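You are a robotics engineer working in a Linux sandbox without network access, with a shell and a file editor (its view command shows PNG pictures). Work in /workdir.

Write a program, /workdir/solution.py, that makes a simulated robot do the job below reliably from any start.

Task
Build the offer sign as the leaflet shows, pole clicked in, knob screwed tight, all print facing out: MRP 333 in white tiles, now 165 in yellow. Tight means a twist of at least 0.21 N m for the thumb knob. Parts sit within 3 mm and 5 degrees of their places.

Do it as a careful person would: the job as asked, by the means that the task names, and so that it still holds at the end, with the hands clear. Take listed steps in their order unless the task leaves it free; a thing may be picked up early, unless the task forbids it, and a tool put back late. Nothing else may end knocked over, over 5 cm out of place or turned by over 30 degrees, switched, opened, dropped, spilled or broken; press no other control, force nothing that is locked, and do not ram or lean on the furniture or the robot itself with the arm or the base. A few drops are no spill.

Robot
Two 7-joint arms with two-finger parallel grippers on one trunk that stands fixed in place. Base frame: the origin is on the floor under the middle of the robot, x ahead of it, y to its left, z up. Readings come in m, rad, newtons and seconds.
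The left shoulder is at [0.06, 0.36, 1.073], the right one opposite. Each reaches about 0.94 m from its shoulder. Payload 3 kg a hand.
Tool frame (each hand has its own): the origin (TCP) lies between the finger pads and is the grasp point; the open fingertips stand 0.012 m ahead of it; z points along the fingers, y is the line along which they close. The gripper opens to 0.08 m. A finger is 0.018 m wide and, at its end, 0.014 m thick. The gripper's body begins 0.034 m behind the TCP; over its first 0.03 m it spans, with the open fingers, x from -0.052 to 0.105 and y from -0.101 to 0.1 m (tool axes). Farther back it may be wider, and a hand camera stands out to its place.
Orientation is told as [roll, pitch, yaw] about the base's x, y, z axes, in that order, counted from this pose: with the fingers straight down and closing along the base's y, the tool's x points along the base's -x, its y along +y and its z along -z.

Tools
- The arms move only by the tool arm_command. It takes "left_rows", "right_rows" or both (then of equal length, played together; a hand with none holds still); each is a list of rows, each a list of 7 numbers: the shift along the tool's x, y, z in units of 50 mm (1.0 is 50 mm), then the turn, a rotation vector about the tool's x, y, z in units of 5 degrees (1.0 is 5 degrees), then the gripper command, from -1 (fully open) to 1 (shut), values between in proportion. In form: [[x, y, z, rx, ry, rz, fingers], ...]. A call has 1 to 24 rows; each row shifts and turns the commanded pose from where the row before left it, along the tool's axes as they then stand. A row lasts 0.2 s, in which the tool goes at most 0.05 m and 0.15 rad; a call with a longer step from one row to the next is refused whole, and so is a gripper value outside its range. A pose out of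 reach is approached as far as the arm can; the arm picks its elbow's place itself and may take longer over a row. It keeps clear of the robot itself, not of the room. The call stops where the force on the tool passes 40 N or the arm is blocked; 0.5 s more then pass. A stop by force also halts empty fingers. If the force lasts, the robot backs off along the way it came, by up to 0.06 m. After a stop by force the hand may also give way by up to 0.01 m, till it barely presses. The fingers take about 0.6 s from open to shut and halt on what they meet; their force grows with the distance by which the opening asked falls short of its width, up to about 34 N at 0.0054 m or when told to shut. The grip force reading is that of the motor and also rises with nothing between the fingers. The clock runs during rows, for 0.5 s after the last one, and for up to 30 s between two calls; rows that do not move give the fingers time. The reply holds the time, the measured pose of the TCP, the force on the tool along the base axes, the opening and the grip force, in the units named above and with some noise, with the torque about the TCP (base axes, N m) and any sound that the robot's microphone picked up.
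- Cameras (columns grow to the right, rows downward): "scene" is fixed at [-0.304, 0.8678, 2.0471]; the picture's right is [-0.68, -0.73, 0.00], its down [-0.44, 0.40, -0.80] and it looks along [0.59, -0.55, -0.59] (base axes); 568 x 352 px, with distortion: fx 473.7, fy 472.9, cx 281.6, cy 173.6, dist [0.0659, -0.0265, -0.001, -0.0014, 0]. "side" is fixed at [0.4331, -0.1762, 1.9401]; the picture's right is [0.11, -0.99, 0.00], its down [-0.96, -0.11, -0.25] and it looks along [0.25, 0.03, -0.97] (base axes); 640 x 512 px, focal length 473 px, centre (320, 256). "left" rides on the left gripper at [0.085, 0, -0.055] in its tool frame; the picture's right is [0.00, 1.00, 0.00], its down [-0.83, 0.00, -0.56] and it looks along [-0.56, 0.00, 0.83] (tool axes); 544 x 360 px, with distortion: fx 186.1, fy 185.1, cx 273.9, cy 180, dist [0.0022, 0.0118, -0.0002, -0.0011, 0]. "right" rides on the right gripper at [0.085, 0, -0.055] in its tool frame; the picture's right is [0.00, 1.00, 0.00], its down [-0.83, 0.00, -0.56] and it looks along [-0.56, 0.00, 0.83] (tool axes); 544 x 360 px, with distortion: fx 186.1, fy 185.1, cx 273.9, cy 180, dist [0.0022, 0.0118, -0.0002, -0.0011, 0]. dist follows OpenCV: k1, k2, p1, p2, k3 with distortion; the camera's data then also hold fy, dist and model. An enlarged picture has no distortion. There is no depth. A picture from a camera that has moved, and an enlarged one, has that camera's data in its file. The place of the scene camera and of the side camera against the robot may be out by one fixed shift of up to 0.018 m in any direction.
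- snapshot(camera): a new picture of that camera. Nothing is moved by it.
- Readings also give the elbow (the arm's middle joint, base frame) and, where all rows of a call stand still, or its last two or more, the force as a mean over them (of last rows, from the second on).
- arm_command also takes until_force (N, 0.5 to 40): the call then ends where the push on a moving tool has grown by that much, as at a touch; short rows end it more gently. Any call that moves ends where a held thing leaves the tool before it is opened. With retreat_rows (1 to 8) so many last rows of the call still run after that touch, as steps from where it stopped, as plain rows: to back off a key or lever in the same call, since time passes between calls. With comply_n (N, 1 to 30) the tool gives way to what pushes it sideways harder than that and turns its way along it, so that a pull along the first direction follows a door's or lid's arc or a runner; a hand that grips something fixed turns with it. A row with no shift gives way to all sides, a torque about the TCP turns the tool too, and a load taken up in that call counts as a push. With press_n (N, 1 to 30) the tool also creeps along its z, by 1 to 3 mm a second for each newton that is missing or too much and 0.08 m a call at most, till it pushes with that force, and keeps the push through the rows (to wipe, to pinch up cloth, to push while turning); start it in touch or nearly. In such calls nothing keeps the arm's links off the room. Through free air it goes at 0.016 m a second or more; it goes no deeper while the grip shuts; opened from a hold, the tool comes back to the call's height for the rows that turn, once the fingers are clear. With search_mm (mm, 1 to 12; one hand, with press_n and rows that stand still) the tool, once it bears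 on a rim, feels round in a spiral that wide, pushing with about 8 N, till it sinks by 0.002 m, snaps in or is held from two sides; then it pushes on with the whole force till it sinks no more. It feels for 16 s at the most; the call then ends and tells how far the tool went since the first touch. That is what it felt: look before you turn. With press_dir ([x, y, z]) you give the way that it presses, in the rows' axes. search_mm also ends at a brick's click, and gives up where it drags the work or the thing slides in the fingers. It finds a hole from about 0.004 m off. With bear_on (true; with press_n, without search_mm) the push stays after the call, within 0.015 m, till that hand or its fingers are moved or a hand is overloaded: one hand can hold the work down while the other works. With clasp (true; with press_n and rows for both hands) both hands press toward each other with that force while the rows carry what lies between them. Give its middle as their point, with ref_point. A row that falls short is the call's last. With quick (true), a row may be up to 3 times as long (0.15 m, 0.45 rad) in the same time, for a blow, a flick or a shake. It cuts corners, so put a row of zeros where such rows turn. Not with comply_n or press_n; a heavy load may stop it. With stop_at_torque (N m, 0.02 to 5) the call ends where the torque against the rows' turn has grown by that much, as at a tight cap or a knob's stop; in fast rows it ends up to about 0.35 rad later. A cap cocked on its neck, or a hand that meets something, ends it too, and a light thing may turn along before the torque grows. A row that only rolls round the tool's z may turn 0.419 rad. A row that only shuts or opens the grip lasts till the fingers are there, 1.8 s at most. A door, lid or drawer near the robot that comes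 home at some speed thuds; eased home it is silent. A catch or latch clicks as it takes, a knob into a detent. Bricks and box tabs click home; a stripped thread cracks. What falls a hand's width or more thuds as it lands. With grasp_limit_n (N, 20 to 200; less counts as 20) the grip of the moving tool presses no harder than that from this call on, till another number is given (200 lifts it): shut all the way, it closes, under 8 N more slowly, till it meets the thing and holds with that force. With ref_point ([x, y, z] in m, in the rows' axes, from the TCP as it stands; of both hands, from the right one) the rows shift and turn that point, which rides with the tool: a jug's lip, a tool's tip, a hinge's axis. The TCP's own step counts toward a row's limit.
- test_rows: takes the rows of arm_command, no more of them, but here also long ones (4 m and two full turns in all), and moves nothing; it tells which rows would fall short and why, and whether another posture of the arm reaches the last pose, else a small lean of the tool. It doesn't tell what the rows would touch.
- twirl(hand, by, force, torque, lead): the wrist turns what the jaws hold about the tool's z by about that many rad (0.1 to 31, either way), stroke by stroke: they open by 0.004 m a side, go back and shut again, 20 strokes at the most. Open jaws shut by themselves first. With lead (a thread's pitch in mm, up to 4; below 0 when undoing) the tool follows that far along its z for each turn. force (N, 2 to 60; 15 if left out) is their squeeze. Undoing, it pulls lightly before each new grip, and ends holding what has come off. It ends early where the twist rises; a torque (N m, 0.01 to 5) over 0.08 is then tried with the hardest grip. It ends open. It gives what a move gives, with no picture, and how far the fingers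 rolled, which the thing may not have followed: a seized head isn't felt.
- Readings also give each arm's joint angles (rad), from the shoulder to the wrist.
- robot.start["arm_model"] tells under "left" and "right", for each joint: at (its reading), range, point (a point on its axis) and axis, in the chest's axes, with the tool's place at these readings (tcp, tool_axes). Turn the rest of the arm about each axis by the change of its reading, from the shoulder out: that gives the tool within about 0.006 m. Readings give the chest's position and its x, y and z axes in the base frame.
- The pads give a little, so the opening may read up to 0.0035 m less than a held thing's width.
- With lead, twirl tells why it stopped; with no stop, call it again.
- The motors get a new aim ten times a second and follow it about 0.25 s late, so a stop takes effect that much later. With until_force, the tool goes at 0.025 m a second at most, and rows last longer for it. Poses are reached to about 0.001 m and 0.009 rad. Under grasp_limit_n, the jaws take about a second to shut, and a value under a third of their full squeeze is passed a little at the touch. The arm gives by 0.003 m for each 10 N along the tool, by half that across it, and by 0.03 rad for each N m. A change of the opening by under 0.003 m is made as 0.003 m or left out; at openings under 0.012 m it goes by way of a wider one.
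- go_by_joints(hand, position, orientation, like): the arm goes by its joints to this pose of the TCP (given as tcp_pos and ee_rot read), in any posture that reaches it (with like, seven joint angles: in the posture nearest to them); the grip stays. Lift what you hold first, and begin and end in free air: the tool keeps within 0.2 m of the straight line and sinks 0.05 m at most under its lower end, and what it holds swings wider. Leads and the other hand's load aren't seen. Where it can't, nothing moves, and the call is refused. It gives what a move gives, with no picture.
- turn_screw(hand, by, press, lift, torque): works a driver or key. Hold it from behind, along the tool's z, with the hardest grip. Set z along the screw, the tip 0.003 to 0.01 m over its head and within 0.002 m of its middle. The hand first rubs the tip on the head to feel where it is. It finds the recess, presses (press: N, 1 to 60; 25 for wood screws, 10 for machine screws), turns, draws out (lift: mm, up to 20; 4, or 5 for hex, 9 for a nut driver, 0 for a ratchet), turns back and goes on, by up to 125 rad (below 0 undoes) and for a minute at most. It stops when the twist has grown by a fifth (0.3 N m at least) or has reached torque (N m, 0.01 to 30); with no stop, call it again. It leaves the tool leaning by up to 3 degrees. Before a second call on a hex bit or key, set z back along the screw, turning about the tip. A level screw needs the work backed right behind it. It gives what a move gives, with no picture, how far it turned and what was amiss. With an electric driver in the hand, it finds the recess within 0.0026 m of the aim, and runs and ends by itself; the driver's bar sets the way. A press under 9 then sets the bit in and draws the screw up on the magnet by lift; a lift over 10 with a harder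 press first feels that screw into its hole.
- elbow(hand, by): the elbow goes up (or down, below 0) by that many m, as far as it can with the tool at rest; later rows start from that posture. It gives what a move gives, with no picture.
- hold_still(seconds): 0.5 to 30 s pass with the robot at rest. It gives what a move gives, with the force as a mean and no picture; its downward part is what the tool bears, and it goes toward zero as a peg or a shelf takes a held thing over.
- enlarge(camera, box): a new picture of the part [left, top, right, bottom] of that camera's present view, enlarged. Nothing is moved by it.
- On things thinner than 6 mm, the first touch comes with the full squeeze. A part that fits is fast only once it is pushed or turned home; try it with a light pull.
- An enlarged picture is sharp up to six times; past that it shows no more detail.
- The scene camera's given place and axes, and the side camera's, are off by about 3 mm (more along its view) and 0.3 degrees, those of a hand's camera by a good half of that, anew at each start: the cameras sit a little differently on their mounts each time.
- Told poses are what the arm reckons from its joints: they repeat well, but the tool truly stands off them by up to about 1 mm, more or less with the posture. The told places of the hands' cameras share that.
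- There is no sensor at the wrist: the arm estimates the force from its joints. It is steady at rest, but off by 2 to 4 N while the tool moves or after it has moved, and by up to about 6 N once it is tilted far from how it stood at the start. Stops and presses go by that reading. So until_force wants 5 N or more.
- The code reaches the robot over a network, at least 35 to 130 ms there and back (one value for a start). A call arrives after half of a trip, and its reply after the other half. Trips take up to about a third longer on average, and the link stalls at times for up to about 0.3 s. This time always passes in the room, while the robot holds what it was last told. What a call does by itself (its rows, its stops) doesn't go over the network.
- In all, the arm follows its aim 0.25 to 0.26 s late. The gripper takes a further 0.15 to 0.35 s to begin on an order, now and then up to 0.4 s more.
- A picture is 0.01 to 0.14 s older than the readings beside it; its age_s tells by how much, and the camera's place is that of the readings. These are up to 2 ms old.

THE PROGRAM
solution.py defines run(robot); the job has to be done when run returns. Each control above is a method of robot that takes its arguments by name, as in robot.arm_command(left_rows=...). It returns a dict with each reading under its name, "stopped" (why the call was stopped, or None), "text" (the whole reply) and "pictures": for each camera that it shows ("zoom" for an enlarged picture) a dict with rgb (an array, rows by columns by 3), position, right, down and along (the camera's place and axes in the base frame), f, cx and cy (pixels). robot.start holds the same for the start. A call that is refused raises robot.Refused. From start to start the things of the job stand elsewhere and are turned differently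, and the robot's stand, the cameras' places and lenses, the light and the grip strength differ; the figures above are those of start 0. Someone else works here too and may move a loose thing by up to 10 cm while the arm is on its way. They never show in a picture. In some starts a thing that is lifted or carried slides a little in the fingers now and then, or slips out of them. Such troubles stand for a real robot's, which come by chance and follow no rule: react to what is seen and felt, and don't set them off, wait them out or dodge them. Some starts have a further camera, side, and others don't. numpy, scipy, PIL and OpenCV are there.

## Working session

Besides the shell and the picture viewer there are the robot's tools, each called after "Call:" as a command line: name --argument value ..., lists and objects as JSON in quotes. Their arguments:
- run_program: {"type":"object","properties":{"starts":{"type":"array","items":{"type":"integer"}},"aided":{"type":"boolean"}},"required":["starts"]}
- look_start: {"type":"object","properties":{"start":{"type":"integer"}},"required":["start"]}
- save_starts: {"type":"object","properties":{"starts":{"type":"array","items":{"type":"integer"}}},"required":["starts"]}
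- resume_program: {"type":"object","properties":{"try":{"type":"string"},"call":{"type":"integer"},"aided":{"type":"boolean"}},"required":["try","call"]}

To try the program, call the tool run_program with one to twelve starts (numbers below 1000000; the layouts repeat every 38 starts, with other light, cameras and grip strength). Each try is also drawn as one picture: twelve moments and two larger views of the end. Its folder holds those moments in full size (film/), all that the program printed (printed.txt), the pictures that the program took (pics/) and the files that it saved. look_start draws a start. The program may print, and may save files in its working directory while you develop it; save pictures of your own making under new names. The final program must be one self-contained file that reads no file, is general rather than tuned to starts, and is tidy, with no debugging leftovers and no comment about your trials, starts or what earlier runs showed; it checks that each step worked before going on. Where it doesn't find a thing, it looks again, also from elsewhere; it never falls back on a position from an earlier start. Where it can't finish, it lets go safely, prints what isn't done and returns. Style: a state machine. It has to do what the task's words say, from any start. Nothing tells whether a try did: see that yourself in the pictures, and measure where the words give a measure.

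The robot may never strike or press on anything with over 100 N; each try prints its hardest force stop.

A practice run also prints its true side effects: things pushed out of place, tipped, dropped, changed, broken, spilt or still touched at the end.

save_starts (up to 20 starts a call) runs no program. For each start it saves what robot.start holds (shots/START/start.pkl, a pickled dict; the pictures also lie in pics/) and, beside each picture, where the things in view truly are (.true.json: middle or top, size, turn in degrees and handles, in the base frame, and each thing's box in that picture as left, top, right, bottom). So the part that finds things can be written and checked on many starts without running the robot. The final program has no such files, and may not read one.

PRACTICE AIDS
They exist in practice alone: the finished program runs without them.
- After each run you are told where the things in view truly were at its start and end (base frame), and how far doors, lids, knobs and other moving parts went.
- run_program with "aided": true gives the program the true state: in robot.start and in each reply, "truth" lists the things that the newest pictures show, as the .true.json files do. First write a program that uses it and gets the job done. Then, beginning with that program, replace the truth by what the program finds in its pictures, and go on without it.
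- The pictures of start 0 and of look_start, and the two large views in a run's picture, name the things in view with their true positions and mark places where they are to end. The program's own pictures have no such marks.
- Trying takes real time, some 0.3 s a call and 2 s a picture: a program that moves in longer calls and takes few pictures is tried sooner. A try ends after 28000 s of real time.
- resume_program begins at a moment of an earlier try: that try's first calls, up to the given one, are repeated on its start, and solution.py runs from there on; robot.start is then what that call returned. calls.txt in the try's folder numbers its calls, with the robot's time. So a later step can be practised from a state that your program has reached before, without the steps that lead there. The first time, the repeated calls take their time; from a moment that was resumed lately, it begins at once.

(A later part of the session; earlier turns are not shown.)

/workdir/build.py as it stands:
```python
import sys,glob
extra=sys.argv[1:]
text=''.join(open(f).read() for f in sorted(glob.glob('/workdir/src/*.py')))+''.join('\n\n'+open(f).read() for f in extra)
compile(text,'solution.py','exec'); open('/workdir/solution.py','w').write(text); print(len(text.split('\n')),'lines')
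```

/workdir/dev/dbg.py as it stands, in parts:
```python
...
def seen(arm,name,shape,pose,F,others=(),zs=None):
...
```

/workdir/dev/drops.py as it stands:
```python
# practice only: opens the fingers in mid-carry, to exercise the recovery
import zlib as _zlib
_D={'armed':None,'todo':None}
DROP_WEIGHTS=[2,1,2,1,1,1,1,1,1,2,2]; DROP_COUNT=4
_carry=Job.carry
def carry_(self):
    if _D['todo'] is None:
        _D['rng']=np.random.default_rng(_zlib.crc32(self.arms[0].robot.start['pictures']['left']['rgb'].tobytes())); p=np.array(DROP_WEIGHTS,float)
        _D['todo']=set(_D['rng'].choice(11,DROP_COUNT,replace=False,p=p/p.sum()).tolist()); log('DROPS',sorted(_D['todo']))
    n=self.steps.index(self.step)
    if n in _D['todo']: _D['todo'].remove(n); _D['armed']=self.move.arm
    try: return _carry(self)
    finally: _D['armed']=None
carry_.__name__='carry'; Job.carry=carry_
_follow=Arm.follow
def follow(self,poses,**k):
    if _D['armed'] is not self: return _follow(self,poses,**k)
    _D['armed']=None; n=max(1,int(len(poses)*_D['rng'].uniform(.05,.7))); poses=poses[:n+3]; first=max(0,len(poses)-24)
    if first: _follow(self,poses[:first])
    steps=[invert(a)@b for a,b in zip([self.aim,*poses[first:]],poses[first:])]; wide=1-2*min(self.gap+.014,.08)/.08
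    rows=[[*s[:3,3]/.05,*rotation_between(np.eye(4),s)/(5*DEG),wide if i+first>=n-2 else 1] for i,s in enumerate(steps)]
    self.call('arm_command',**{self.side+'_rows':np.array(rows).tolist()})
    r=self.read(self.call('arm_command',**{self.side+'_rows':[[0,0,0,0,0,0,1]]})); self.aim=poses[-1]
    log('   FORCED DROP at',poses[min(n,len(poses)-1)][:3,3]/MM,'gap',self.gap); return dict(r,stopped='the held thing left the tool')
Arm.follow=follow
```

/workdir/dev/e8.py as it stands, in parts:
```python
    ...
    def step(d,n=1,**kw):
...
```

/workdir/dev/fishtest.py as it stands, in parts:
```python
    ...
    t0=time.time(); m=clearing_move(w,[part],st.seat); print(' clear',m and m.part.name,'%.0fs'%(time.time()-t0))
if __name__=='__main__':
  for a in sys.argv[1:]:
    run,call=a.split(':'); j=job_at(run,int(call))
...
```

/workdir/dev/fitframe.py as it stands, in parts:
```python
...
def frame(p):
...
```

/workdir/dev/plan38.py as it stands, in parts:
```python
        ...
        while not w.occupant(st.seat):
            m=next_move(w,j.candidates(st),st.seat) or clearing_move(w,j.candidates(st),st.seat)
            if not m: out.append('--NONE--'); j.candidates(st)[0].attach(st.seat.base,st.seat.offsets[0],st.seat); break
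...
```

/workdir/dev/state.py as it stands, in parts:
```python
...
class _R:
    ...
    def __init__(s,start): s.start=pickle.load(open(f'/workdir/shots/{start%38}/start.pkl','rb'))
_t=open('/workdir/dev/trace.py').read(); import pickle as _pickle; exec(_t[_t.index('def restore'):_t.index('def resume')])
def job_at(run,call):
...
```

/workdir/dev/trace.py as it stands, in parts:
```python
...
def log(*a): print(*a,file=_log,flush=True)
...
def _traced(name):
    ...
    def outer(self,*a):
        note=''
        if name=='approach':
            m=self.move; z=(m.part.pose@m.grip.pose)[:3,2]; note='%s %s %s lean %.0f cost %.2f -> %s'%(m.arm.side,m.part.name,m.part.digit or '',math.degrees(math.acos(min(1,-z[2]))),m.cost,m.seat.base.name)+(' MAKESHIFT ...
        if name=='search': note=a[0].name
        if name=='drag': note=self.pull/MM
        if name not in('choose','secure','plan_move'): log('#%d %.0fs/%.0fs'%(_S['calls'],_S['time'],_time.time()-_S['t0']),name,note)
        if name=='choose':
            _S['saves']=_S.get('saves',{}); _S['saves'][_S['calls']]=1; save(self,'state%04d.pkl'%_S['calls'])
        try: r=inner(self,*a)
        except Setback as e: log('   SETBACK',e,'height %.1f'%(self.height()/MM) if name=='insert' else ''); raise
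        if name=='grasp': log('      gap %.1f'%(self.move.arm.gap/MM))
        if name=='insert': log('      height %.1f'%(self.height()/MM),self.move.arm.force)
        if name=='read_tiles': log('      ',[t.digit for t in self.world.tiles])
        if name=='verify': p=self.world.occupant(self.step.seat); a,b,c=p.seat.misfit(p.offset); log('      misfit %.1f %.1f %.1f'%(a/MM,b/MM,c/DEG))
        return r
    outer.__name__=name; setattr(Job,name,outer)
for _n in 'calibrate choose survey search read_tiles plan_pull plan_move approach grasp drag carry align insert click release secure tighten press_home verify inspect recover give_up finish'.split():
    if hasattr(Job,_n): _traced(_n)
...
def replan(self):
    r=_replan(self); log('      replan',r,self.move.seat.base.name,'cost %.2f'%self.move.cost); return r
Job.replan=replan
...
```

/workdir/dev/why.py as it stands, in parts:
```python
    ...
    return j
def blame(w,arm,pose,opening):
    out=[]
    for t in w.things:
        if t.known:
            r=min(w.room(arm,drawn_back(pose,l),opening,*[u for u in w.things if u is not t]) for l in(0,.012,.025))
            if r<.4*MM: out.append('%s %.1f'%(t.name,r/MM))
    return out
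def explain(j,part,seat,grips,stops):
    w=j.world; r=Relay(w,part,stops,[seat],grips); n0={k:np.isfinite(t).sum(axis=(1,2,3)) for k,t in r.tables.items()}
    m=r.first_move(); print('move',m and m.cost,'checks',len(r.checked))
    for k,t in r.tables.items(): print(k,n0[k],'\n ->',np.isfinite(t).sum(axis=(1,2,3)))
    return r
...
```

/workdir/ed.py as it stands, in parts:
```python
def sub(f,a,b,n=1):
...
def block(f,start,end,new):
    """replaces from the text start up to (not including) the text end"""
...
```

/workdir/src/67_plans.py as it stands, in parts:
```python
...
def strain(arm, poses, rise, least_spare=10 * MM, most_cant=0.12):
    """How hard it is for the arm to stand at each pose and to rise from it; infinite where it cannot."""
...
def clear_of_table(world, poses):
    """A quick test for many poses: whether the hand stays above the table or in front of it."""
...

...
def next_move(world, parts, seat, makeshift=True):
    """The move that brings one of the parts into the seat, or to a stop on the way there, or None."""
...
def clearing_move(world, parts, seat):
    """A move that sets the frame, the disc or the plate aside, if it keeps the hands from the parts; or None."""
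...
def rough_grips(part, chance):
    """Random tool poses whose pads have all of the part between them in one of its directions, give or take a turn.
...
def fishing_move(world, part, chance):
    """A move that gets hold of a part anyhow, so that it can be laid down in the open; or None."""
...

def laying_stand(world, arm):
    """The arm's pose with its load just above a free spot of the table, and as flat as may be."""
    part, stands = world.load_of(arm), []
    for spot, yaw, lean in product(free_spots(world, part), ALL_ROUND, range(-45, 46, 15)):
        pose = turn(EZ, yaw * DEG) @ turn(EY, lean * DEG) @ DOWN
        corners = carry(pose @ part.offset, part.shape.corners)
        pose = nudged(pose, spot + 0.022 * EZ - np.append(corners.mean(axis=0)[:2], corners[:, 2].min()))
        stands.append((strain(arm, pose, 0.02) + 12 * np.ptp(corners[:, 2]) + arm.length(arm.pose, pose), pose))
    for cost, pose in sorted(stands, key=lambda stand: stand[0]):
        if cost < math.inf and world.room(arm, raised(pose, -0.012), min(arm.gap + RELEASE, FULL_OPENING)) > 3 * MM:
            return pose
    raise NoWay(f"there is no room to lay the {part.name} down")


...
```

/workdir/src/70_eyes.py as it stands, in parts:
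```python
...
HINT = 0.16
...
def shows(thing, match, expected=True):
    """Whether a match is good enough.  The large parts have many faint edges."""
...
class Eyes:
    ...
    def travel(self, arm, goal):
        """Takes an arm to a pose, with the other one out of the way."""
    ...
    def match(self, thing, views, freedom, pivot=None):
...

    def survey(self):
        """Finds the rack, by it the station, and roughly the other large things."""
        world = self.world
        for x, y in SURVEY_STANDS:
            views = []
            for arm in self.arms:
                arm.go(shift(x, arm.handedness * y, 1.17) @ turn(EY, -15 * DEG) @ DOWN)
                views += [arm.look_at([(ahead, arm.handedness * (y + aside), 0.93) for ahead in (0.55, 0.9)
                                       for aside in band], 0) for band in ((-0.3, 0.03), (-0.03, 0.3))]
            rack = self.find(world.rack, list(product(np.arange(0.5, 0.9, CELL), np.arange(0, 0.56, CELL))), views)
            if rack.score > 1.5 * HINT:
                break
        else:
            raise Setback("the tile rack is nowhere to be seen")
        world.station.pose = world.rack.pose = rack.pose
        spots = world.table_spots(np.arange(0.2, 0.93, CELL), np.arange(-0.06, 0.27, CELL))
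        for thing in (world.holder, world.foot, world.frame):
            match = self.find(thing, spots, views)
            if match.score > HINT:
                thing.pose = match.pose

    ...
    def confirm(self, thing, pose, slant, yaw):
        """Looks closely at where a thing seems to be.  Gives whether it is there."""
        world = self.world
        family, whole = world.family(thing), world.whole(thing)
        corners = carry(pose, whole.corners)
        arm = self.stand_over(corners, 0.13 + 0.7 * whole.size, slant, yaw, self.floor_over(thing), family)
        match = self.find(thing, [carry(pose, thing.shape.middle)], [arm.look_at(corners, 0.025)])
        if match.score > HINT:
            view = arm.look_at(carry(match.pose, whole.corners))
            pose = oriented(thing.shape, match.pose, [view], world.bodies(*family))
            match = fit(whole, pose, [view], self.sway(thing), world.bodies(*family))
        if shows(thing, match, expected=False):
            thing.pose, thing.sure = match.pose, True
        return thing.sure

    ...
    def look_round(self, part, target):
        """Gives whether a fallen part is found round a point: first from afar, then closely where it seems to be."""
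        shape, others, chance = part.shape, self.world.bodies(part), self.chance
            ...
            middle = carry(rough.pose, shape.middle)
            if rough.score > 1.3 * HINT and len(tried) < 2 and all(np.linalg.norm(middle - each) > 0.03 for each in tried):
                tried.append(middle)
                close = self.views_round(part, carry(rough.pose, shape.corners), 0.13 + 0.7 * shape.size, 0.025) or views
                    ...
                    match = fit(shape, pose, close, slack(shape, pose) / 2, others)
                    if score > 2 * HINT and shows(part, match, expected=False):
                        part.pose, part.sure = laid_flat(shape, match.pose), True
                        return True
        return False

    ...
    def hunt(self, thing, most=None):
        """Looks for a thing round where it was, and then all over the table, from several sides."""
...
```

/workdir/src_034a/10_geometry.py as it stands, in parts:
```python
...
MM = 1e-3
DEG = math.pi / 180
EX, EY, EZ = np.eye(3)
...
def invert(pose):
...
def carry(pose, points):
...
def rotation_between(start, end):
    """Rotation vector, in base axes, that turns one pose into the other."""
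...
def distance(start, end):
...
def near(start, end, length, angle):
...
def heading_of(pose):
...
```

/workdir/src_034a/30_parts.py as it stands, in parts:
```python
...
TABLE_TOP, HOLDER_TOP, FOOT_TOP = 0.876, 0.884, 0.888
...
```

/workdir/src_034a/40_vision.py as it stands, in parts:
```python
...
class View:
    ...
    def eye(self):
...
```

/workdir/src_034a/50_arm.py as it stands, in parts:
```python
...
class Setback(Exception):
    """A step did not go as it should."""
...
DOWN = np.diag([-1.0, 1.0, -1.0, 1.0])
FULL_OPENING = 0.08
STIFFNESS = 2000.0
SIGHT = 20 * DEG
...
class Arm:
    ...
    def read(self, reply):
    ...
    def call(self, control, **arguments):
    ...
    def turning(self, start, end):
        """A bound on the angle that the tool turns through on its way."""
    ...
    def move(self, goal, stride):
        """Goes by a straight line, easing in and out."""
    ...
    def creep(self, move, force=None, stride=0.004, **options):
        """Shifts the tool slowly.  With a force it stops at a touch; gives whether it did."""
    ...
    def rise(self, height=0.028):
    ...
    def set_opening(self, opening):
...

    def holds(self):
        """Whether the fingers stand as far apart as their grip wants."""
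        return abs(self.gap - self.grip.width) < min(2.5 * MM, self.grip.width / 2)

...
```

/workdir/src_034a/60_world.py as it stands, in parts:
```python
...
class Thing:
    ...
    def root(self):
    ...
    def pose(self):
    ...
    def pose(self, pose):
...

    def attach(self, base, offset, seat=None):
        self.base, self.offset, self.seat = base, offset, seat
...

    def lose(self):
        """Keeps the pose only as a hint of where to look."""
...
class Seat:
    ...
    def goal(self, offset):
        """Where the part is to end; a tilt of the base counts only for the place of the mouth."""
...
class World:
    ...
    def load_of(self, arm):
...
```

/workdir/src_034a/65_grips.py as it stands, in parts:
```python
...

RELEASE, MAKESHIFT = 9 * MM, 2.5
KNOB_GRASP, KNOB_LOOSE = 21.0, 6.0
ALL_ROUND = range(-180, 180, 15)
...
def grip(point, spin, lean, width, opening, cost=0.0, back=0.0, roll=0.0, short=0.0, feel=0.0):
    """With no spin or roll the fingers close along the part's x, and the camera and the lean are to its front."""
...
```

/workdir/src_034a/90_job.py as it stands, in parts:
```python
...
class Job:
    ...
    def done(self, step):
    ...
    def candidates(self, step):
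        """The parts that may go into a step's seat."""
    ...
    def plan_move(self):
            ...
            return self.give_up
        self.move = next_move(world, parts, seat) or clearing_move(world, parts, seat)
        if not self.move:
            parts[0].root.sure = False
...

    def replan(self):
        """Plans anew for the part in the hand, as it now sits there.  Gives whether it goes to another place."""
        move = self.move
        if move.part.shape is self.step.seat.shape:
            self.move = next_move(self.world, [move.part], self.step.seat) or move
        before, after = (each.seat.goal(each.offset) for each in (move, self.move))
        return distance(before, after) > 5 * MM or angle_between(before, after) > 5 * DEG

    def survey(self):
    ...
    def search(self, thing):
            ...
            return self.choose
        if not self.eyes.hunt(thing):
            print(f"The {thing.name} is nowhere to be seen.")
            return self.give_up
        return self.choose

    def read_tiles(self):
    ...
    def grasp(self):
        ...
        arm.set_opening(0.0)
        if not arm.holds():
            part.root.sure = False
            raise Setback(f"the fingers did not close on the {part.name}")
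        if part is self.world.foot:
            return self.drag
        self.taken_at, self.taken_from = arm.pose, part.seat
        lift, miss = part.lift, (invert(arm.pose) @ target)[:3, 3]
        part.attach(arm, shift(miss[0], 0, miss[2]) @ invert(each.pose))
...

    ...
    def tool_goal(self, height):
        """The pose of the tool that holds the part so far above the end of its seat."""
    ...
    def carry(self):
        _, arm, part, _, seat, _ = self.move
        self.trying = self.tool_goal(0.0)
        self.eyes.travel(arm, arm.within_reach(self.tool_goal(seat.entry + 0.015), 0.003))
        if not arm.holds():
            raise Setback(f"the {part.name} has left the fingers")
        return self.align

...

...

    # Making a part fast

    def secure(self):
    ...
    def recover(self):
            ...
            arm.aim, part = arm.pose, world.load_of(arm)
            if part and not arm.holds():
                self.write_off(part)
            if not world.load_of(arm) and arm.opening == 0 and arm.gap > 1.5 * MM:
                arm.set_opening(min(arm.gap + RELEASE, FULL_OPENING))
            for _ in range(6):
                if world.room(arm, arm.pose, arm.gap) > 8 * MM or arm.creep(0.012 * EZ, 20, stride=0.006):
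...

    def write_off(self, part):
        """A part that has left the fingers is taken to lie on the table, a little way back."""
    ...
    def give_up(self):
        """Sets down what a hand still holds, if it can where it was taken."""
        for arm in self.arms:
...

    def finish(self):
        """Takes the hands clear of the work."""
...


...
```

```bash
cd /workdir && cat > /tmp/f2.py <<'EOF'
exec(open('/workdir/dev/fishtest.py').read().split('\nif __name__')[0])
_w=open('/workdir/dev/why.py').read(); exec(_w[_w.index('def blame'):_w.index('def explain')])
j=job_at('033_start0',205); w=j.world; part=w.pole
for a in j.arms: a.failures=[]
print('pole',part.middle,carry(part.pose,[(0,0,0),(0,0,.17)]),'frame',w.frame.middle,heading_of(w.frame.pose)/DEG,'foot',w.foot.pose[:3,3], 'station',w.station.pose[:3,3])
ch=np.random.default_rng(0)
tools,openings,costs=(np.concatenate(c) for c in zip(*(rough_grips(part,ch) for _ in range(12))))
print(len(tools))
for arm in j.arms:
    s=strain(arm,tools,part.lift,4*MM,.6); ok=np.isfinite(s)&clear_of_table(w,tools); print(arm.side,np.isfinite(s).sum(),ok.sum())
    C=Counter()
    for i in np.flatnonzero(ok)[:150]:
        b=blame(w,arm,tools[i],openings[i]); C[tuple(x.rsplit(' ',1)[0] for x in b)]+=1
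    print(C)
EOF
python3 /tmp/f2.py; ls runs/033_start0/ | grep -E "^o0(3|4)" | head -20
```

```text
pole [ 0.98 -0.49  0.88] [[ 0.93 -0.41  0.88]
 [ 1.02 -0.56  0.88]] frame [ 0.81 -0.35  0.95] 0.03519043563653301 foot [ 0.77 -0.12  0.88] station [0.73 0.19 0.88]
14352
left 0 0
Counter()
right 541 49
Counter({('station', 'parts holder', 'frame'): 11, ('station', 'parts holder', 'frame', 'disc'): 8, ('station', 'parts holder', 'pole', 'frame', 'name plate', 'disc'): 6, ('station', 'parts holder', 'pole', 'frame'): 5, ('station', 'frame'): 4, ('parts holder', 'pole', 'frame'): 3, ('station', 'parts holder', 'frame', 'name plate', 'disc'): 2, ('station', 'parts holder', 'frame', 'name plate'): 2, ('station', 'parts holder', 'pole', 'frame', 'disc'): 2, ('parts holder', 'frame'): 1, ('station', 'pole', 'frame'): 1, ('parts holder', 'frame', 'name plate', 'disc'): 1, ('parts holder', 'frame', 'disc'): 1, ('station', 'frame', 'name plate'): 1, ('parts holder', 'pole', 'frame', 'name plate', 'disc'): 1})
o030_tumble_pole.jpg
o031_tumble_pole.jpg
o032_tumble_pole.jpg
o033_tumble_pole.jpg
o034_tumble_pole.jpg
o035_tumble_pole.jpg
o036_tumble_pole.jpg
o037_tumble_pole.jpg
o038_tumble_pole.jpg
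o039_find_pole.jpg
o040_find_pole.jpg
o041_tumble_pole.jpg
o042_tumble_pole.jpg
o043_tumble_pole.jpg
o044_tumble_pole.jpg
o045_tumble_pole.jpg
o046_tumble_pole.jpg
o047_tumble_pole.jpg
o048_tumble_pole.jpg
o049_find_pole.jpg
```

```bash
cd /workdir && cat > /tmp/e2.py <<'EOF'
from ed import *
sub('src/50_arm.py','''    def holds(self):
''','''    def open_a_little(self):
        self.set_opening(min(self.gap + RELEASE, FULL_OPENING))

    def empty(self):
        return self.gap < 1.5 * MM

    def holds(self):
''')
sub('src/50_arm.py','FULL_OPENING = 0.08\n','FULL_OPENING, RELEASE = 0.08, 9 * MM\n')
sub('src/65_grips.py','RELEASE, MAKESHIFT = 9 * MM, 2.5\n','MAKESHIFT = 2.5\n')
sub('src/60_world.py','''    def attach(self, base''','''    def doubtful(self, pose):
        """Whether it has seemed to lie there again and again, and could never be picked up."""
        return sum(np.linalg.norm(carry(pose, self.shape.middle) - each) < 0.015 for each in self.sightings) >= 3

    def attach(self, base''')
sub('src/70_eyes.py','''        if shows(thing, match, expected=False):
            thing.pose, thing.sure''','''        if shows(thing, match, expected=False) and not thing.doubtful(match.pose):
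            thing.pose, thing.sure''')
sub('src/70_eyes.py','''            if rough.score > 1.3 * HINT and len(tried) < 2 and all(np.linalg.norm(middle - each) > 0.03 for each in tried):
''','''            fresh = all(np.linalg.norm(middle - each) > 0.03 for each in tried) and not part.doubtful(rough.pose)
            if fresh and rough.score > 1.3 * HINT and len(tried) < 3:
''')
sub('src/70_eyes.py','''                    if score > 2 * HINT and shows(part, match, expected=False):''','''                    if score > 2 * HINT and shows(part, match, expected=False) and not part.doubtful(match.pose):''')
sub('src/90_job.py','''        self.move = next_move(world, parts, seat) or clearing_move(world, parts, seat)
''','''        self.move = (next_move(world, parts, seat) or clearing_move(world, parts, seat)
                     or fishing_move(world, parts[0], self.eyes.chance))
''')
block('src/90_job.py','        move = self.move\n        if move.part.shape is self.step','    def survey(','''        move = self.move
        if move.seat and move.part.shape is self.step.seat.shape:
            self.move = next_move(self.world, [move.part], self.step.seat) or move._replace(seat=None)
        return not self.move.seat or not near(*(each.seat.goal(each.offset) for each in (move, self.move)), 5 * MM, 5 * DEG)

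''')
sub('src/90_job.py','''        if not self.eyes.hunt(thing):
            print(f"The {thing.name} is nowhere to be seen.")
            return self.give_up
        return self.choose
''','''        if self.eyes.hunt(thing):
            thing.sightings += [thing.middle] * thing.fallen
        elif thing.sightings:
            thing.sightings = []
        else:
            print(f"The {thing.name} is nowhere to be seen.")
            return self.give_up
        return self.choose
''')
sub('src/90_job.py','''        if not arm.holds():
            part.root.sure = False
            raise Setback(f"the fingers did not close''','''        if arm.empty() or self.move.seat and not arm.holds():
            part.root.sure = False
            raise Setback(f"the fingers did not close''')
sub('src/90_job.py','''        self.taken_at, self.taken_from = arm.pose, part.seat
''','''        self.taken_at, self.taken_from, part.sightings = arm.pose, part.seat, []
''')
sub('src/90_job.py','''        _, arm, part, _, seat, _ = self.move
        self.trying = self.tool_goal(0.0)
''','''        _, arm, part, _, seat, _ = self.move
        if not seat:
            return self.lay_down
        self.trying = self.tool_goal(0.0)
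''')
sub('src/90_job.py','''    # Making a part fast
''','''    def lay_down(self):
        """Lays the part on a free spot of the table, to be looked for and taken anew."""
        arm = self.move.arm
        self.trying = laying_stand(self.world, arm)
        self.eyes.travel(arm, self.trying)
        self.let_go(arm)
        return self.choose

    def let_go(self, arm):
        """Lowers what the hand holds until it touches, and leaves it there."""
        part = self.world.load_of(arm)
        if arm.empty() or not arm.creep((TABLE_TOP - arm.pose[2, 3]) * EZ, 7):
            raise Setback(f"the {part.name} could not be set down")
        arm.open_a_little()
        part.lose()
        arm.rise(0.04)

    # Making a part fast
''')
sub('src/90_job.py','''            if part and not arm.holds():
                self.write_off(part)
            if not world.load_of(arm) and arm.opening == 0 and arm.gap > 1.5 * MM:
                arm.set_opening(min(arm.gap + RELEASE, FULL_OPENING))
''','''            if part and arm.empty():
                self.write_off(part)
            elif part and not arm.holds():
                self.move = self.move._replace(seat=None)
            elif not part and arm.opening == 0 and not arm.empty():
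                arm.open_a_little()
''')
block('src/90_job.py','''        """Sets down what a hand still holds''','''    def finish(''','''        """Sets down what a hand still holds, if it can on a free spot."""
        for arm in filter(self.world.load_of, self.arms):
            with suppress(Setback):
                self.eyes.travel(arm, laying_stand(self.world, arm))
            self.let_go(arm)
        return self.finish

''')
sub('src/67_plans.py','def laying_stand(world, arm):','def laying_stand(world, arm):')
sub('dev/trace.py',"click release secure","click release lay_down secure")
sub('dev/trace.py',"""m.cost,m.seat.base.name)+(' MAKESHIFT at %s z%s w%.0f put lean %.0f'%(m.grip.pose[:3,3]/MM,m.grip.pose[:3,2],m.grip.width/MM,math.degrees(math.acos(min(1,-(m.seat.goal(m.offset)@m.grip.pose)[2,2])))) if m.grip.cost>2 else '')""",
"""m.cost,m.seat.base.name if m.seat else 'FISH')+(' MAKESHIFT at %s y%s z%s w%.0f put lean %.0f'%(m.grip.pose[:3,3]/MM,m.grip.pose[:3,1],m.grip.pose[:3,2],m.grip.width/MM,math.degrees(math.acos(min(1,-(m.seat.goal(m.offset)@m.grip.pose)[2,2]))) if m.seat else 0) if m.grip.cost>2 else '')""")
sub('dev/trace.py',"self.move.seat.base.name,'cost","self.move.seat and self.move.seat.base.name,'cost")
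open('/workdir/dev/drops.py','w').write('''# practice only: opens the fingers in mid-carry, to exercise the recovery
import zlib as _zlib
_D={'armed':None,'todo':None}
DROP_WEIGHTS=[1,1,1,1,1,1,1,1,1,1,1]; DROP_COUNT=4
_carry=Job.carry
def carry_(self):
    if _D['todo'] is None:
        _D['rng']=np.random.default_rng(_zlib.crc32(self.arms[0].robot.start['pictures']['left']['rgb'].tobytes())); p=np.array(DROP_WEIGHTS,float)
        todo=sorted(_D['rng'].choice(11,DROP_COUNT,replace=False,p=p/p.sum()).tolist()); log('DROPS',todo); _D['todo']=[self.steps[n] for n in todo]
    if self.step in _D['todo']: _D['todo'].remove(self.step); _D['armed']=self.move.arm; _D['left']=int(_D['rng'].integers(2,13))
    try: return _carry(self)
    finally: _D['armed']=None
carry_.__name__='carry'; Job.carry=carry_
_route=World.route
def route(self,arm,goal):
    way=_route(self,arm,goal)
    if _D['armed'] is arm:
        rows=sum(max(distance(a,b)/.04,arm.turning(a,b)/.125)+1 for a,b in zip([arm.aim,*way],way)); _D['left']=min(_D['left'],max(1,int(rows*.8)))
        log('      route rows %.0f'%rows,[(p[:3,3]/MM).round(0).tolist() for p in [arm.aim,*way]])
    return way
World.route=route
_follow=Arm.follow
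def follow(self,poses,**k):
    if _D['armed'] is not self: return _follow(self,poses,**k)
    if len(poses)<_D['left']: _D['left']-=len(poses); return _follow(self,poses,**k)
    _D['armed']=None; n=_D['left']; poses=poses[:n+2]
    steps=[invert(a)@b for a,b in zip([self.aim,*poses],poses)]; wide=1-2*min(self.gap+.012,.08)/.08
    rows=[[*s[:3,3]/.05,*rotation_between(np.eye(4),s)/(5*DEG),wide if i>=n-2 else 1] for i,s in enumerate(steps)]
    self.call('arm_command',**{self.side+'_rows':np.array(rows).tolist()})
    r=self.read(self.call('arm_command',**{self.side+'_rows':[[0,0,0,0,0,0,1]]})); self.aim=poses[-1]
    log('   FORCED DROP at',poses[min(n,len(poses)-1)][:3,3]/MM,'gap',self.gap); return dict(r,stopped='the held thing left the tool')
Arm.follow=follow
_give_up=Job.give_up
def give_up(self):
    r=_give_up(self)
    if self.step not in self.steps[3:]: return r
    log('   SKIPPED',self.step.name)
    for part in self.candidates(self.step):
        if part.fallen: part.attach(None,None); part.digit='x'; part.sure=True
    gone=self.step; self.steps.remove(gone)
    if gone.digit=='3' and sum(len(self.candidates(s)) for s in self.steps[-3:-2])<sum(s.digit=='3' and not self.done(s) for s in self.steps): return r
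    return self.choose
give_up.__name__='give_up'; Job.give_up=give_up
''')
EOF
python3 /tmp/e2.py && python3 dev/names.py; sed -i 's/m=next_move(w,j.candidates(st),st.seat) or clearing_move(w,j.candidates(st),st.seat)/m=next_move(w,j.candidates(st),st.seat) or clearing_move(w,j.candidates(st),st.seat)/' dev/plan38.py; (python3 dev/plan38.py $(seq 0 18) > /tmp/p1.txt 2>&1 & python3 dev/plan38.py $(seq 19 37) > /tmp/p2.txt 2>&1; wait); cat /tmp/p1.txt /tmp/p2.txt | grep -E "NONE|M|Error|>.*>.*>.*>" | cut -c1-200; cat /tmp/p1.txt /tmp/p2.txt | wc -l; sed -n 2p /tmp/p2.txt
```

```text
unused side in finger_marks
unused grain in gradients
unused grad_x in edge_map
unused grad_y in edge_map
unused points in exposure
unused rough in find
unused level in find
unused blurs in fit
unused ring in scatter
unused grip in follow
unused side in calibrate
unused forearm in room
unused top in detours
unused back in detours
unused chance in detours
unused base in store_stops
unused others in table_stops
unused gaps in table_stops
unused grips in next_move
unused kinds in next_move
unused band in survey
unused taken in candidates
unused t in snap
unused key in truth_error
unused code in save
unused wide in follow
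never used resume
20 d 64,  0 twr R20/1.2  R 9/1.2  R59/4.0M> R50/2.2  L28/1.1e L 0/2.6 > L28/1.1e L28/1.1e L28/1.1e L28/1.1e L35/1.1e R18/1.2  R31/4.0M 14+2s
38
20 d 64,  0 twr R20/1.2  R 9/1.2  R59/4.0M> R50/2.2  L28/1.1e L 0/2.6 > L28/1.1e L28/1.1e L28/1.1e L28/1.1e L35/1.1e R18/1.2  R31/4.0M 14+2s
```

```bash
cd /workdir && cp -r src src_034 && python3 build.py dev/trace.py
```

```text
2837 lines
```

Call:
run_program --starts '[87,96,90,95,81,94,99,88]' --aided true

```text
start 87: the program ran to its end; ended at 6128 s after 1962 calls; force stops 0; side effects: none; picture: runs/034_start87/film.png
truly, at the start (base frame, m): sign foot middle [0.717, -0.109, 0.9], turned -95.0 degrees; sign frame middle [0.849, -0.421, 0.943], turned 2.0 degrees; name plate middle [0.645, -0.305, 0.906], turned -90.0 degrees; offer disc middle [0.665, -0.415, 0.929], turned -90.0 degrees; white number three tile middle [0.652, 0.299, 0.905], turned -90.0 degrees; white number three tile middle [0.652, 0.185, 0.905], turned -90.0 degrees; white number three tile middle [0.652, 0.071, 0.905], turned -90.0 degrees; yellow number one tile middle [0.708, 0.185, 0.914], turned -90.0 degrees; yellow number six tile middle [0.708, 0.071, 0.914], turned -90.0 degrees; yellow number five tile middle [0.708, 0.299, 0.914], turned -90.0 degrees; sign pole middle [0.8, -0.493, 0.974], turned -90.0 degrees; thumb knob middle [0.644, -0.58, 0.888], turned -152.0 degrees; white number two tile middle [0.652, 0.128, 0.905], turned -90.0 degrees; white number eight tile middle [0.652, 0.242, 0.905], turned -90.0 degrees; yellow number eight tile middle [0.708, 0.128, 0.914], turned -90.0 degrees; number tile holder middle [0.68, 0.185, 0.887], turned -90.0 degrees
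truly, at the end (base frame, m): sign foot middle [0.706, -0.11, 0.9], turned -95.0 degrees; sign frame middle [0.717, -0.111, 1.002], turned -96.0 degrees; name plate middle [0.651, -0.318, 0.906], turned -89.0 degrees; offer disc middle [0.674, -0.427, 0.93], turned -89.0 degrees; white number three tile middle [0.651, 0.294, 0.905], turned -90.0 degrees; white number three tile middle [0.651, 0.18, 0.905], turned -90.0 degrees; white number three tile middle [0.652, 0.066, 0.905], turned -90.0 degrees; yellow number one tile middle [0.707, 0.181, 0.914], turned -89.0 degrees; yellow number six tile middle [0.708, 0.067, 0.914], turned -90.0 degrees; yellow number five tile middle [0.707, 0.295, 0.914], turned -90.0 degrees; sign pole middle [0.748, -0.114, 0.979], turned -6.0 degrees; thumb knob middle [0.855, -0.164, 0.888], turned 89.0 degrees
truly, parts that move: spray bottle trigger turns from 0 (shut) to 20 (open) degrees: -0 at the start, -0 to -0 on the way, -0 at the end
Setback: the knob is not where it was.
Setback: the knob is not where it was.
Setback: no hand can bring the knob to its place.
Setback: no hand can bring the knob to its place.
Setback: the knob is not where it was.
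Setback: the knob is not where it was.
Setback: the knob is not where it was.
Setback: no hand can bring the knob to its place.
Setback: the knob is not where it was.
Setback: no hand can bring the knob to its place.
Setback: the fingers did not close on the knob.
Setback: the fingers did not close on the knob.
Setback: no hand can bring the knob to its place.
Not done: knob screwed tight; yellow 1 in the now row; yellow 6 in the now row; yellow 5 in the now row; white 3 in the MRP row; white 3 in the MRP row; white 3 in the MRP row; name plate in the frame; disc in the frame.

start 96: the program ran to its end; ended at 933 s after 528 calls; force stops 0; side effects: none; picture: runs/034_start96/film.png
truly, at the start (base frame, m): sign foot middle [0.773, -0.054, 0.9], turned -100.0 degrees; sign frame middle [0.806, -0.328, 0.944], turned 96.0 degrees; name plate middle [0.702, -0.275, 0.906], turned -93.0 degrees; offer disc middle [0.715, -0.386, 0.929], turned -93.0 degrees; white number three tile middle [0.702, 0.349, 0.905], turned -90.0 degrees; white number three tile middle [0.702, 0.235, 0.905], turned -90.0 degrees; white number three tile middle [0.702, 0.121, 0.905], turned -90.0 degrees; yellow number one tile middle [0.758, 0.235, 0.914], turned -90.0 degrees; yellow number six tile middle [0.758, 0.121, 0.914], turned -90.0 degrees; yellow number five tile middle [0.758, 0.349, 0.914], turned -90.0 degrees; sign pole middle [0.845, -0.471, 0.974], turned -93.0 degrees; thumb knob middle [0.976, -0.44, 0.888], turned -22.0 degrees; white number two tile middle [0.702, 0.178, 0.905], turned -90.0 degrees; white number eight tile middle [0.702, 0.292, 0.905], turned -90.0 degrees; yellow number eight tile middle [0.758, 0.178, 0.914], turned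 -90.0 degrees; number tile holder middle [0.73, 0.235, 0.887], turned -90.0 degrees
truly, at the end (base frame, m): sign foot middle [0.71, -0.06, 0.9], turned -100.0 degrees; sign frame middle [0.72, -0.062, 1.003], turned -100.0 degrees; name plate middle [0.739, -0.02, 1.071], turned -100.0 degrees; offer disc middle [0.719, -0.129, 1.094], turned -100.0 degrees; white number three tile middle [0.706, -0.065, 1.028], turned -100.0 degrees; white number three tile middle [0.7, -0.102, 1.028], turned -100.0 degrees; white number three tile middle [0.693, -0.139, 1.028], turned -100.0 degrees; yellow number one tile middle [0.687, -0.036, 0.977], turned -100.0 degrees; yellow number six tile middle [0.678, -0.084, 0.977], turned -101.0 degrees; yellow number five tile middle [0.67, -0.131, 0.977], turned -100.0 degrees; sign pole middle [0.751, -0.067, 0.979], turned -10.0 degrees; thumb knob middle [0.751, -0.067, 1.073], turned -98.0 degrees
truly, parts that move: spray bottle trigger turns from 0 (shut) to 20 (open) degrees: -0 at the start, -0 to -0 on the way, -0 at the end
The sign is built.

start 90: the program ran to its end; ended at 931 s after 535 calls; force stops 0; side effects: none; picture: runs/034_start90/film.png
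truly, at the start (base frame, m): sign foot middle [0.674, 0.09, 0.9], turned -72.0 degrees; sign frame middle [0.717, -0.166, 0.944], turned -90.0 degrees; name plate middle [0.598, -0.118, 0.906], turned -90.0 degrees; offer disc middle [0.618, -0.228, 0.929], turned -90.0 degrees; white number three tile middle [0.602, 0.499, 0.905], turned -90.0 degrees; white number three tile middle [0.602, 0.385, 0.905], turned -90.0 degrees; white number three tile middle [0.602, 0.271, 0.905], turned -90.0 degrees; yellow number one tile middle [0.658, 0.385, 0.914], turned -90.0 degrees; yellow number six tile middle [0.658, 0.271, 0.914], turned -90.0 degrees; yellow number five tile middle [0.658, 0.499, 0.914], turned -90.0 degrees; sign pole middle [0.753, -0.306, 0.974], turned -90.0 degrees; thumb knob middle [0.656, -0.381, 0.888], turned 84.0 degrees; sign parts holder middle [0.673, -0.188, 0.895], turned -90.0 degrees; white number eight tile middle [0.602, 0.442, 0.905], turned -90.0 degrees; white number two tile middle [0.602, 0.328, 0.905], turned -90.0 degrees; yellow number seven tile middle [0.658, 0.442, 0.914], turned -90.0 degrees
truly, at the end (base frame, m): sign foot middle [0.674, 0.09, 0.9], turned -72.0 degrees; sign frame middle [0.684, 0.094, 1.003], turned -72.0 degrees; name plate middle [0.681, 0.139, 1.071], turned -72.0 degrees; offer disc middle [0.716, 0.034, 1.094], turned -72.0 degrees; white number three tile middle [0.674, 0.085, 1.028], turned -72.0 degrees; white number three tile middle [0.685, 0.049, 1.028], turned -72.0 degrees; white number three tile middle [0.697, 0.013, 1.028], turned -72.0 degrees; yellow number one tile middle [0.643, 0.101, 0.977], turned -72.0 degrees; yellow number six tile middle [0.658, 0.055, 0.976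], turned -72.0 degrees; yellow number five tile middle [0.673, 0.009, 0.976], turned -72.0 degrees; sign pole middle [0.714, 0.104, 0.979], turned -162.0 degrees; thumb knob middle [0.714, 0.104, 1.073], turned 175.0 degrees; white number eight tile middle [0.602, 0.442, 0.905], turned -90.0 degrees; yellow number seven tile middle [0.658, 0.442, 0.914], turned -90.0 degrees; white number two tile middle [0.602, 0.328, 0.905], turned -90.0 degrees; number tile holder middle [0.63, 0.385, 0.887], turned -90.0 degrees
Setback: the yellow tile did not go in.
Setback: the disc does not sit home.
The sign is built.

start 95: the program ran to its end; ended at 1028 s after 572 calls; force stops 0; side effects: none; picture: runs/034_start95/film.png
truly, at the start (base frame, m): sign foot middle [0.768, 0.033, 0.9], turned -92.0 degrees; sign frame middle [0.814, -0.203, 0.944], turned -90.0 degrees; name plate middle [0.695, -0.155, 0.906], turned -90.0 degrees; offer disc middle [0.715, -0.265, 0.929], turned -90.0 degrees; white number three tile middle [0.702, 0.449, 0.905], turned -90.0 degrees; white number three tile middle [0.702, 0.335, 0.905], turned -90.0 degrees; white number three tile middle [0.702, 0.221, 0.905], turned -90.0 degrees; yellow number one tile middle [0.758, 0.335, 0.914], turned -90.0 degrees; yellow number six tile middle [0.758, 0.221, 0.914], turned -90.0 degrees; yellow number five tile middle [0.758, 0.449, 0.914], turned -90.0 degrees; sign pole middle [0.85, -0.343, 0.974], turned -90.0 degrees; thumb knob middle [0.96, -0.359, 0.888], turned -66.0 degrees; white number two tile middle [0.702, 0.278, 0.905], turned -90.0 degrees; white number eight tile middle [0.702, 0.392, 0.905], turned -90.0 degrees; yellow number eight tile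 middle [0.758, 0.278, 0.914], turned -90.0 degrees; number tile holder middle [0.73, 0.335, 0.887], turned -90.0 degrees
truly, at the end (base frame, m): sign foot middle [0.7, 0.053, 0.9], turned -92.0 degrees; sign frame middle [0.711, 0.053, 1.003], turned -92.0 degrees; name plate middle [0.723, 0.097, 1.071], turned -92.0 degrees; offer disc middle [0.721, -0.014, 1.094], turned -92.0 degrees; white number three tile middle [0.697, 0.048, 1.028], turned -92.0 degrees; white number three tile middle [0.696, 0.01, 1.028], turned -92.0 degrees; white number three tile middle [0.695, -0.028, 1.028], turned -92.0 degrees; yellow number one tile middle [0.674, 0.073, 0.977], turned -92.0 degrees; yellow number six tile middle [0.673, 0.026, 0.977], turned -92.0 degrees; yellow number five tile middle [0.671, -0.023, 0.977], turned -92.0 degrees; sign pole middle [0.742, 0.052, 0.979], turned -92.0 degrees; thumb knob middle [0.742, 0.052, 1.073], turned -105.0 degrees; white number eight tile middle [0.702, 0.392, 0.905], turned -90.0 degrees
truly, parts that move: spray bottle trigger turns from 0 (shut) to 20 (open) degrees: -0 at the start, -0 to -0 on the way, -0 at the end
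The sign is built.

start 81: the program ran to its end; ended at 961 s after 534 calls; force stops 0; side effects: none; picture: runs/034_start81/film.png
truly, at the start (base frame, m): sign foot middle [0.74, -0.008, 0.9], turned -90.0 degrees; sign frame middle [0.763, -0.296, 0.944], turned 85.0 degrees; name plate middle [0.648, -0.231, 0.906], turned -97.0 degrees; offer disc middle [0.654, -0.343, 0.929], turned -97.0 degrees; white number three tile middle [0.652, 0.399, 0.905], turned -90.0 degrees; white number three tile middle [0.652, 0.285, 0.905], turned -90.0 degrees; white number three tile middle [0.652, 0.171, 0.905], turned -90.0 degrees; yellow number one tile middle [0.708, 0.285, 0.914], turned -90.0 degrees; yellow number six tile middle [0.708, 0.171, 0.914], turned -90.0 degrees; yellow number five tile middle [0.708, 0.399, 0.914], turned -90.0 degrees; sign pole middle [0.778, -0.437, 0.974], turned -97.0 degrees; thumb knob middle [0.681, -0.221, 0.896], turned 79.0 degrees; white number eight tile middle [0.652, 0.342, 0.905], turned -90.0 degrees; yellow number seven tile middle [0.708, 0.342, 0.914], turned -90.0 degrees; white number two tile middle [0.652, 0.228, 0.905], turned -90.0 degrees; number tile holder middle [0.68, 0.285, 0.887], turned -90.0 degrees
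truly, at the end (base frame, m): sign foot middle [0.688, -0.01, 0.9], turned -90.0 degrees; sign frame middle [0.699, -0.01, 1.003], turned -90.0 degrees; name plate middle [0.71, 0.034, 1.071], turned -90.0 degrees; offer disc middle [0.71, -0.075, 1.094], turned -89.0 degrees; white number three tile middle [0.686, -0.014, 1.028], turned -90.0 degrees; white number three tile middle [0.686, -0.053, 1.028], turned -90.0 degrees; white number three tile middle [0.686, -0.091, 1.028], turned -90.0 degrees; yellow number one tile middle [0.662, 0.009, 0.977], turned -90.0 degrees; yellow number six tile middle [0.662, -0.038, 0.977], turned -90.0 degrees; yellow number five tile middle [0.662, -0.087, 0.977], turned -90.0 degrees; sign pole middle [0.73, -0.01, 0.979], turned -90.0 degrees; thumb knob middle [0.73, -0.01, 1.073], turned -133.0 degrees; white number eight tile middle [0.652, 0.342, 0.905], turned -90.0 degrees; yellow number seven tile middle [0.708, 0.342, 0.914], turned -90.0 degrees
truly, parts that move: spray bottle trigger turns from 0 (shut) to 20 (open) degrees: -0 at the start, -0 to -0 on the way, -0 at the end
Setback: the right arm has no free way.
The sign is built.

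start 94: the program ran to its end; ended at 289 s after 167 calls; force stops 0; side effects: none; picture: runs/034_start94/film.png
truly, at the start (base frame, m): sign foot middle [0.669, 0.091, 0.9], turned -97.0 degrees; sign frame middle [0.837, 0.072, 0.936], turned 103.0 degrees; name plate middle [0.585, -0.139, 0.906], turned -89.0 degrees; offer disc middle [0.607, -0.249, 0.929], turned -89.0 degrees; white number three tile middle [0.602, 0.499, 0.905], turned -90.0 degrees; white number three tile middle [0.602, 0.385, 0.905], turned -90.0 degrees; white number three tile middle [0.602, 0.271, 0.905], turned -90.0 degrees; yellow number one tile middle [0.658, 0.385, 0.914], turned -90.0 degrees; yellow number six tile middle [0.658, 0.271, 0.914], turned -90.0 degrees; yellow number five tile middle [0.658, 0.499, 0.914], turned -90.0 degrees; sign pole middle [0.744, -0.324, 0.974], turned -89.0 degrees; thumb knob middle [0.712, -0.265, 0.896], turned -2.0 degrees; white number eight tile middle [0.602, 0.442, 0.905], turned -90.0 degrees; yellow number seven tile middle [0.658, 0.442, 0.914], turned -90.0 degrees; white number two tile middle [0.602, 0.328, 0.905], turned -90.0 degrees; number tile holder middle [0.63, 0.385, 0.887], turned -90.0 degrees
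truly, at the end (base frame, m): sign foot middle [0.669, 0.091, 0.9], turned -97.0 degrees; sign frame middle [0.837, 0.072, 0.936], turned 103.0 degrees; name plate middle [0.585, -0.139, 0.906], turned -89.0 degrees; offer disc middle [0.607, -0.249, 0.929], turned -89.0 degrees; white number three tile middle [0.602, 0.499, 0.905], turned -90.0 degrees; white number three tile middle [0.602, 0.385, 0.905], turned -90.0 degrees; white number three tile middle [0.602, 0.271, 0.905], turned -90.0 degrees; yellow number one tile middle [0.658, 0.385, 0.914], turned -90.0 degrees; yellow number six tile middle [0.658, 0.271, 0.914], turned -90.0 degrees; yellow number five tile middle [0.658, 0.499, 0.914], turned -90.0 degrees; sign pole middle [0.711, 0.086, 0.979], turned -6.0 degrees; thumb knob middle [0.712, -0.265, 0.896], turned -2.0 degrees; white number eight tile middle [0.602, 0.442, 0.905], turned -90.0 degrees; yellow number seven tile middle [0.658, 0.442, 0.914], turned -90.0 degrees; white number two tile middle [0.602, 0.328, 0.905], turned -90.0 degrees; number tile holder middle [0.63, 0.385, 0.887], turned -90.0 degrees
truly, parts that move: spray bottle trigger turns from 0 (shut) to 20 (open) degrees: -0 at the start, -0 to -0 on the way, -0 at the end
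Setback: the pole did not go in.
Setback: the fingers met something over the frame.
Setback: the left arm has no free way.
Setback: the left arm has no free way.
Setback: the left arm has no free way.
Setback: the left arm has no free way.
Setback: the left arm has no free way.
Setback: the left arm has no free way.
Setback: the left arm has no free way.
Setback: the left arm has no free way.
Setback: the left arm has no free way.
Setback: the left arm has no free way.
Setback: the left arm has no free way.
Setback: the left arm has no free way.
Not done: frame on the pole; knob screwed tight; yellow 1 in the now row; yellow 6 in the now row; yellow 5 in the now row; white 3 in the MRP row; white 3 in the MRP row; white 3 in the MRP row; name plate in the frame; disc in the frame.

start 99: the program ran to its end; ended at 890 s after 521 calls; force stops 0; side effects: none; picture: runs/034_start99/film.png
truly, at the start (base frame, m): sign foot middle [0.772, -0.016, 0.9], turned -89.0 degrees; sign frame middle [0.814, -0.253, 0.944], turned -90.0 degrees; name plate middle [0.695, -0.205, 0.906], turned -90.0 degrees; offer disc middle [0.715, -0.315, 0.929], turned -90.0 degrees; white number three tile middle [0.702, 0.399, 0.905], turned -90.0 degrees; white number three tile middle [0.702, 0.285, 0.905], turned -90.0 degrees; white number three tile middle [0.702, 0.171, 0.905], turned -90.0 degrees; yellow number one tile middle [0.758, 0.285, 0.914], turned -90.0 degrees; yellow number six tile middle [0.758, 0.171, 0.914], turned -90.0 degrees; yellow number five tile middle [0.758, 0.399, 0.914], turned -90.0 degrees; sign pole middle [0.85, -0.393, 0.974], turned -90.0 degrees; thumb knob middle [0.646, -0.487, 0.888], turned -23.0 degrees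; white number eight tile middle [0.702, 0.342, 0.905], turned -90.0 degrees; white number two tile middle [0.702, 0.228, 0.905], turned -90.0 degrees; yellow number seven tile middle [0.758, 0.342, 0.914], turned -90.0 degrees; number tile holder middle [0.73, 0.285, 0.887], turned -90.0 degrees
truly, at the end (base frame, m): sign foot middle [0.705, -0.038, 0.9], turned -91.0 degrees; sign frame middle [0.716, -0.039, 1.003], turned -90.0 degrees; name plate middle [0.727, 0.006, 1.071], turned -90.0 degrees; offer disc middle [0.727, -0.104, 1.094], turned -91.0 degrees; white number three tile middle [0.703, -0.044, 1.028], turned -90.0 degrees; white number three tile middle [0.703, -0.081, 1.028], turned -90.0 degrees; white number three tile middle [0.702, -0.12, 1.028], turned -90.0 degrees; yellow number one tile middle [0.679, -0.02, 0.977], turned -90.0 degrees; yellow number six tile middle [0.679, -0.067, 0.977], turned -90.0 degrees; yellow number five tile middle [0.679, -0.116, 0.977], turned -90.0 degrees; sign pole middle [0.747, -0.039, 0.979], turned 0.0 degrees; thumb knob middle [0.747, -0.039, 1.073], turned -11.0 degrees; white number eight tile middle [0.702, 0.342, 0.905], turned -90.0 degrees
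truly, parts that move: spray bottle trigger turns from 0 (shut) to 20 (open) degrees: -0 at the start, -0 to -0 on the way, -0 at the end
The sign is built.

start 88: the program ran to its end; ended at 923 s after 553 calls; force stops 0; side effects: none; picture: runs/034_start88/film.png
truly, at the start (base frame, m): sign foot middle [0.786, 0.039, 0.9], turned -91.0 degrees; sign frame middle [0.818, -0.197, 0.944], turned -93.0 degrees; name plate middle [0.702, -0.143, 0.906], turned -93.0 degrees; offer disc middle [0.716, -0.254, 0.929], turned -93.0 degrees; white number three tile middle [0.702, 0.449, 0.905], turned -90.0 degrees; white number three tile middle [0.702, 0.335, 0.905], turned -90.0 degrees; white number three tile middle [0.702, 0.221, 0.905], turned -90.0 degrees; yellow number one tile middle [0.758, 0.335, 0.914], turned -90.0 degrees; yellow number six tile middle [0.758, 0.221, 0.914], turned -90.0 degrees; yellow number five tile middle [0.758, 0.449, 0.914], turned -90.0 degrees; sign pole middle [0.847, -0.339, 0.974], turned -93.0 degrees; thumb knob middle [0.873, -0.422, 0.888], turned 12.0 degrees; white number eight tile middle [0.702, 0.392, 0.905], turned -90.0 degrees; white number two tile middle [0.702, 0.278, 0.905], turned -90.0 degrees; yellow number seven tile middle [0.758, 0.392, 0.914], turned -90.0 degrees; yellow number eight tile middle [0.758, 0.278, 0.914], turned -90.0 degrees
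truly, at the end (base frame, m): sign foot middle [0.699, 0.062, 0.9], turned -90.0 degrees; sign frame middle [0.71, 0.061, 1.003], turned -91.0 degrees; name plate middle [0.722, 0.106, 1.071], turned -91.0 degrees; offer disc middle [0.72, -0.005, 1.094], turned -92.0 degrees; white number three tile middle [0.697, 0.057, 1.028], turned -91.0 degrees; white number three tile middle [0.696, 0.018, 1.028], turned -91.0 degrees; white number three tile middle [0.696, -0.019, 1.028], turned -91.0 degrees; yellow number one tile middle [0.673, 0.081, 0.977], turned -91.0 degrees; yellow number six tile middle [0.672, 0.034, 0.977], turned -91.0 degrees; yellow number five tile middle [0.672, -0.015, 0.977], turned -91.0 degrees; sign pole middle [0.741, 0.061, 0.979], turned -91.0 degrees; thumb knob middle [0.741, 0.061, 1.073], turned 16.0 degrees; white number eight tile middle [0.702, 0.392, 0.905], turned -90.0 degrees
truly, parts that move: spray bottle trigger turns from 0 (shut) to 20 (open) degrees: -0 at the start, -0 to -0 on the way, -0 at the end
The sign is built.
```

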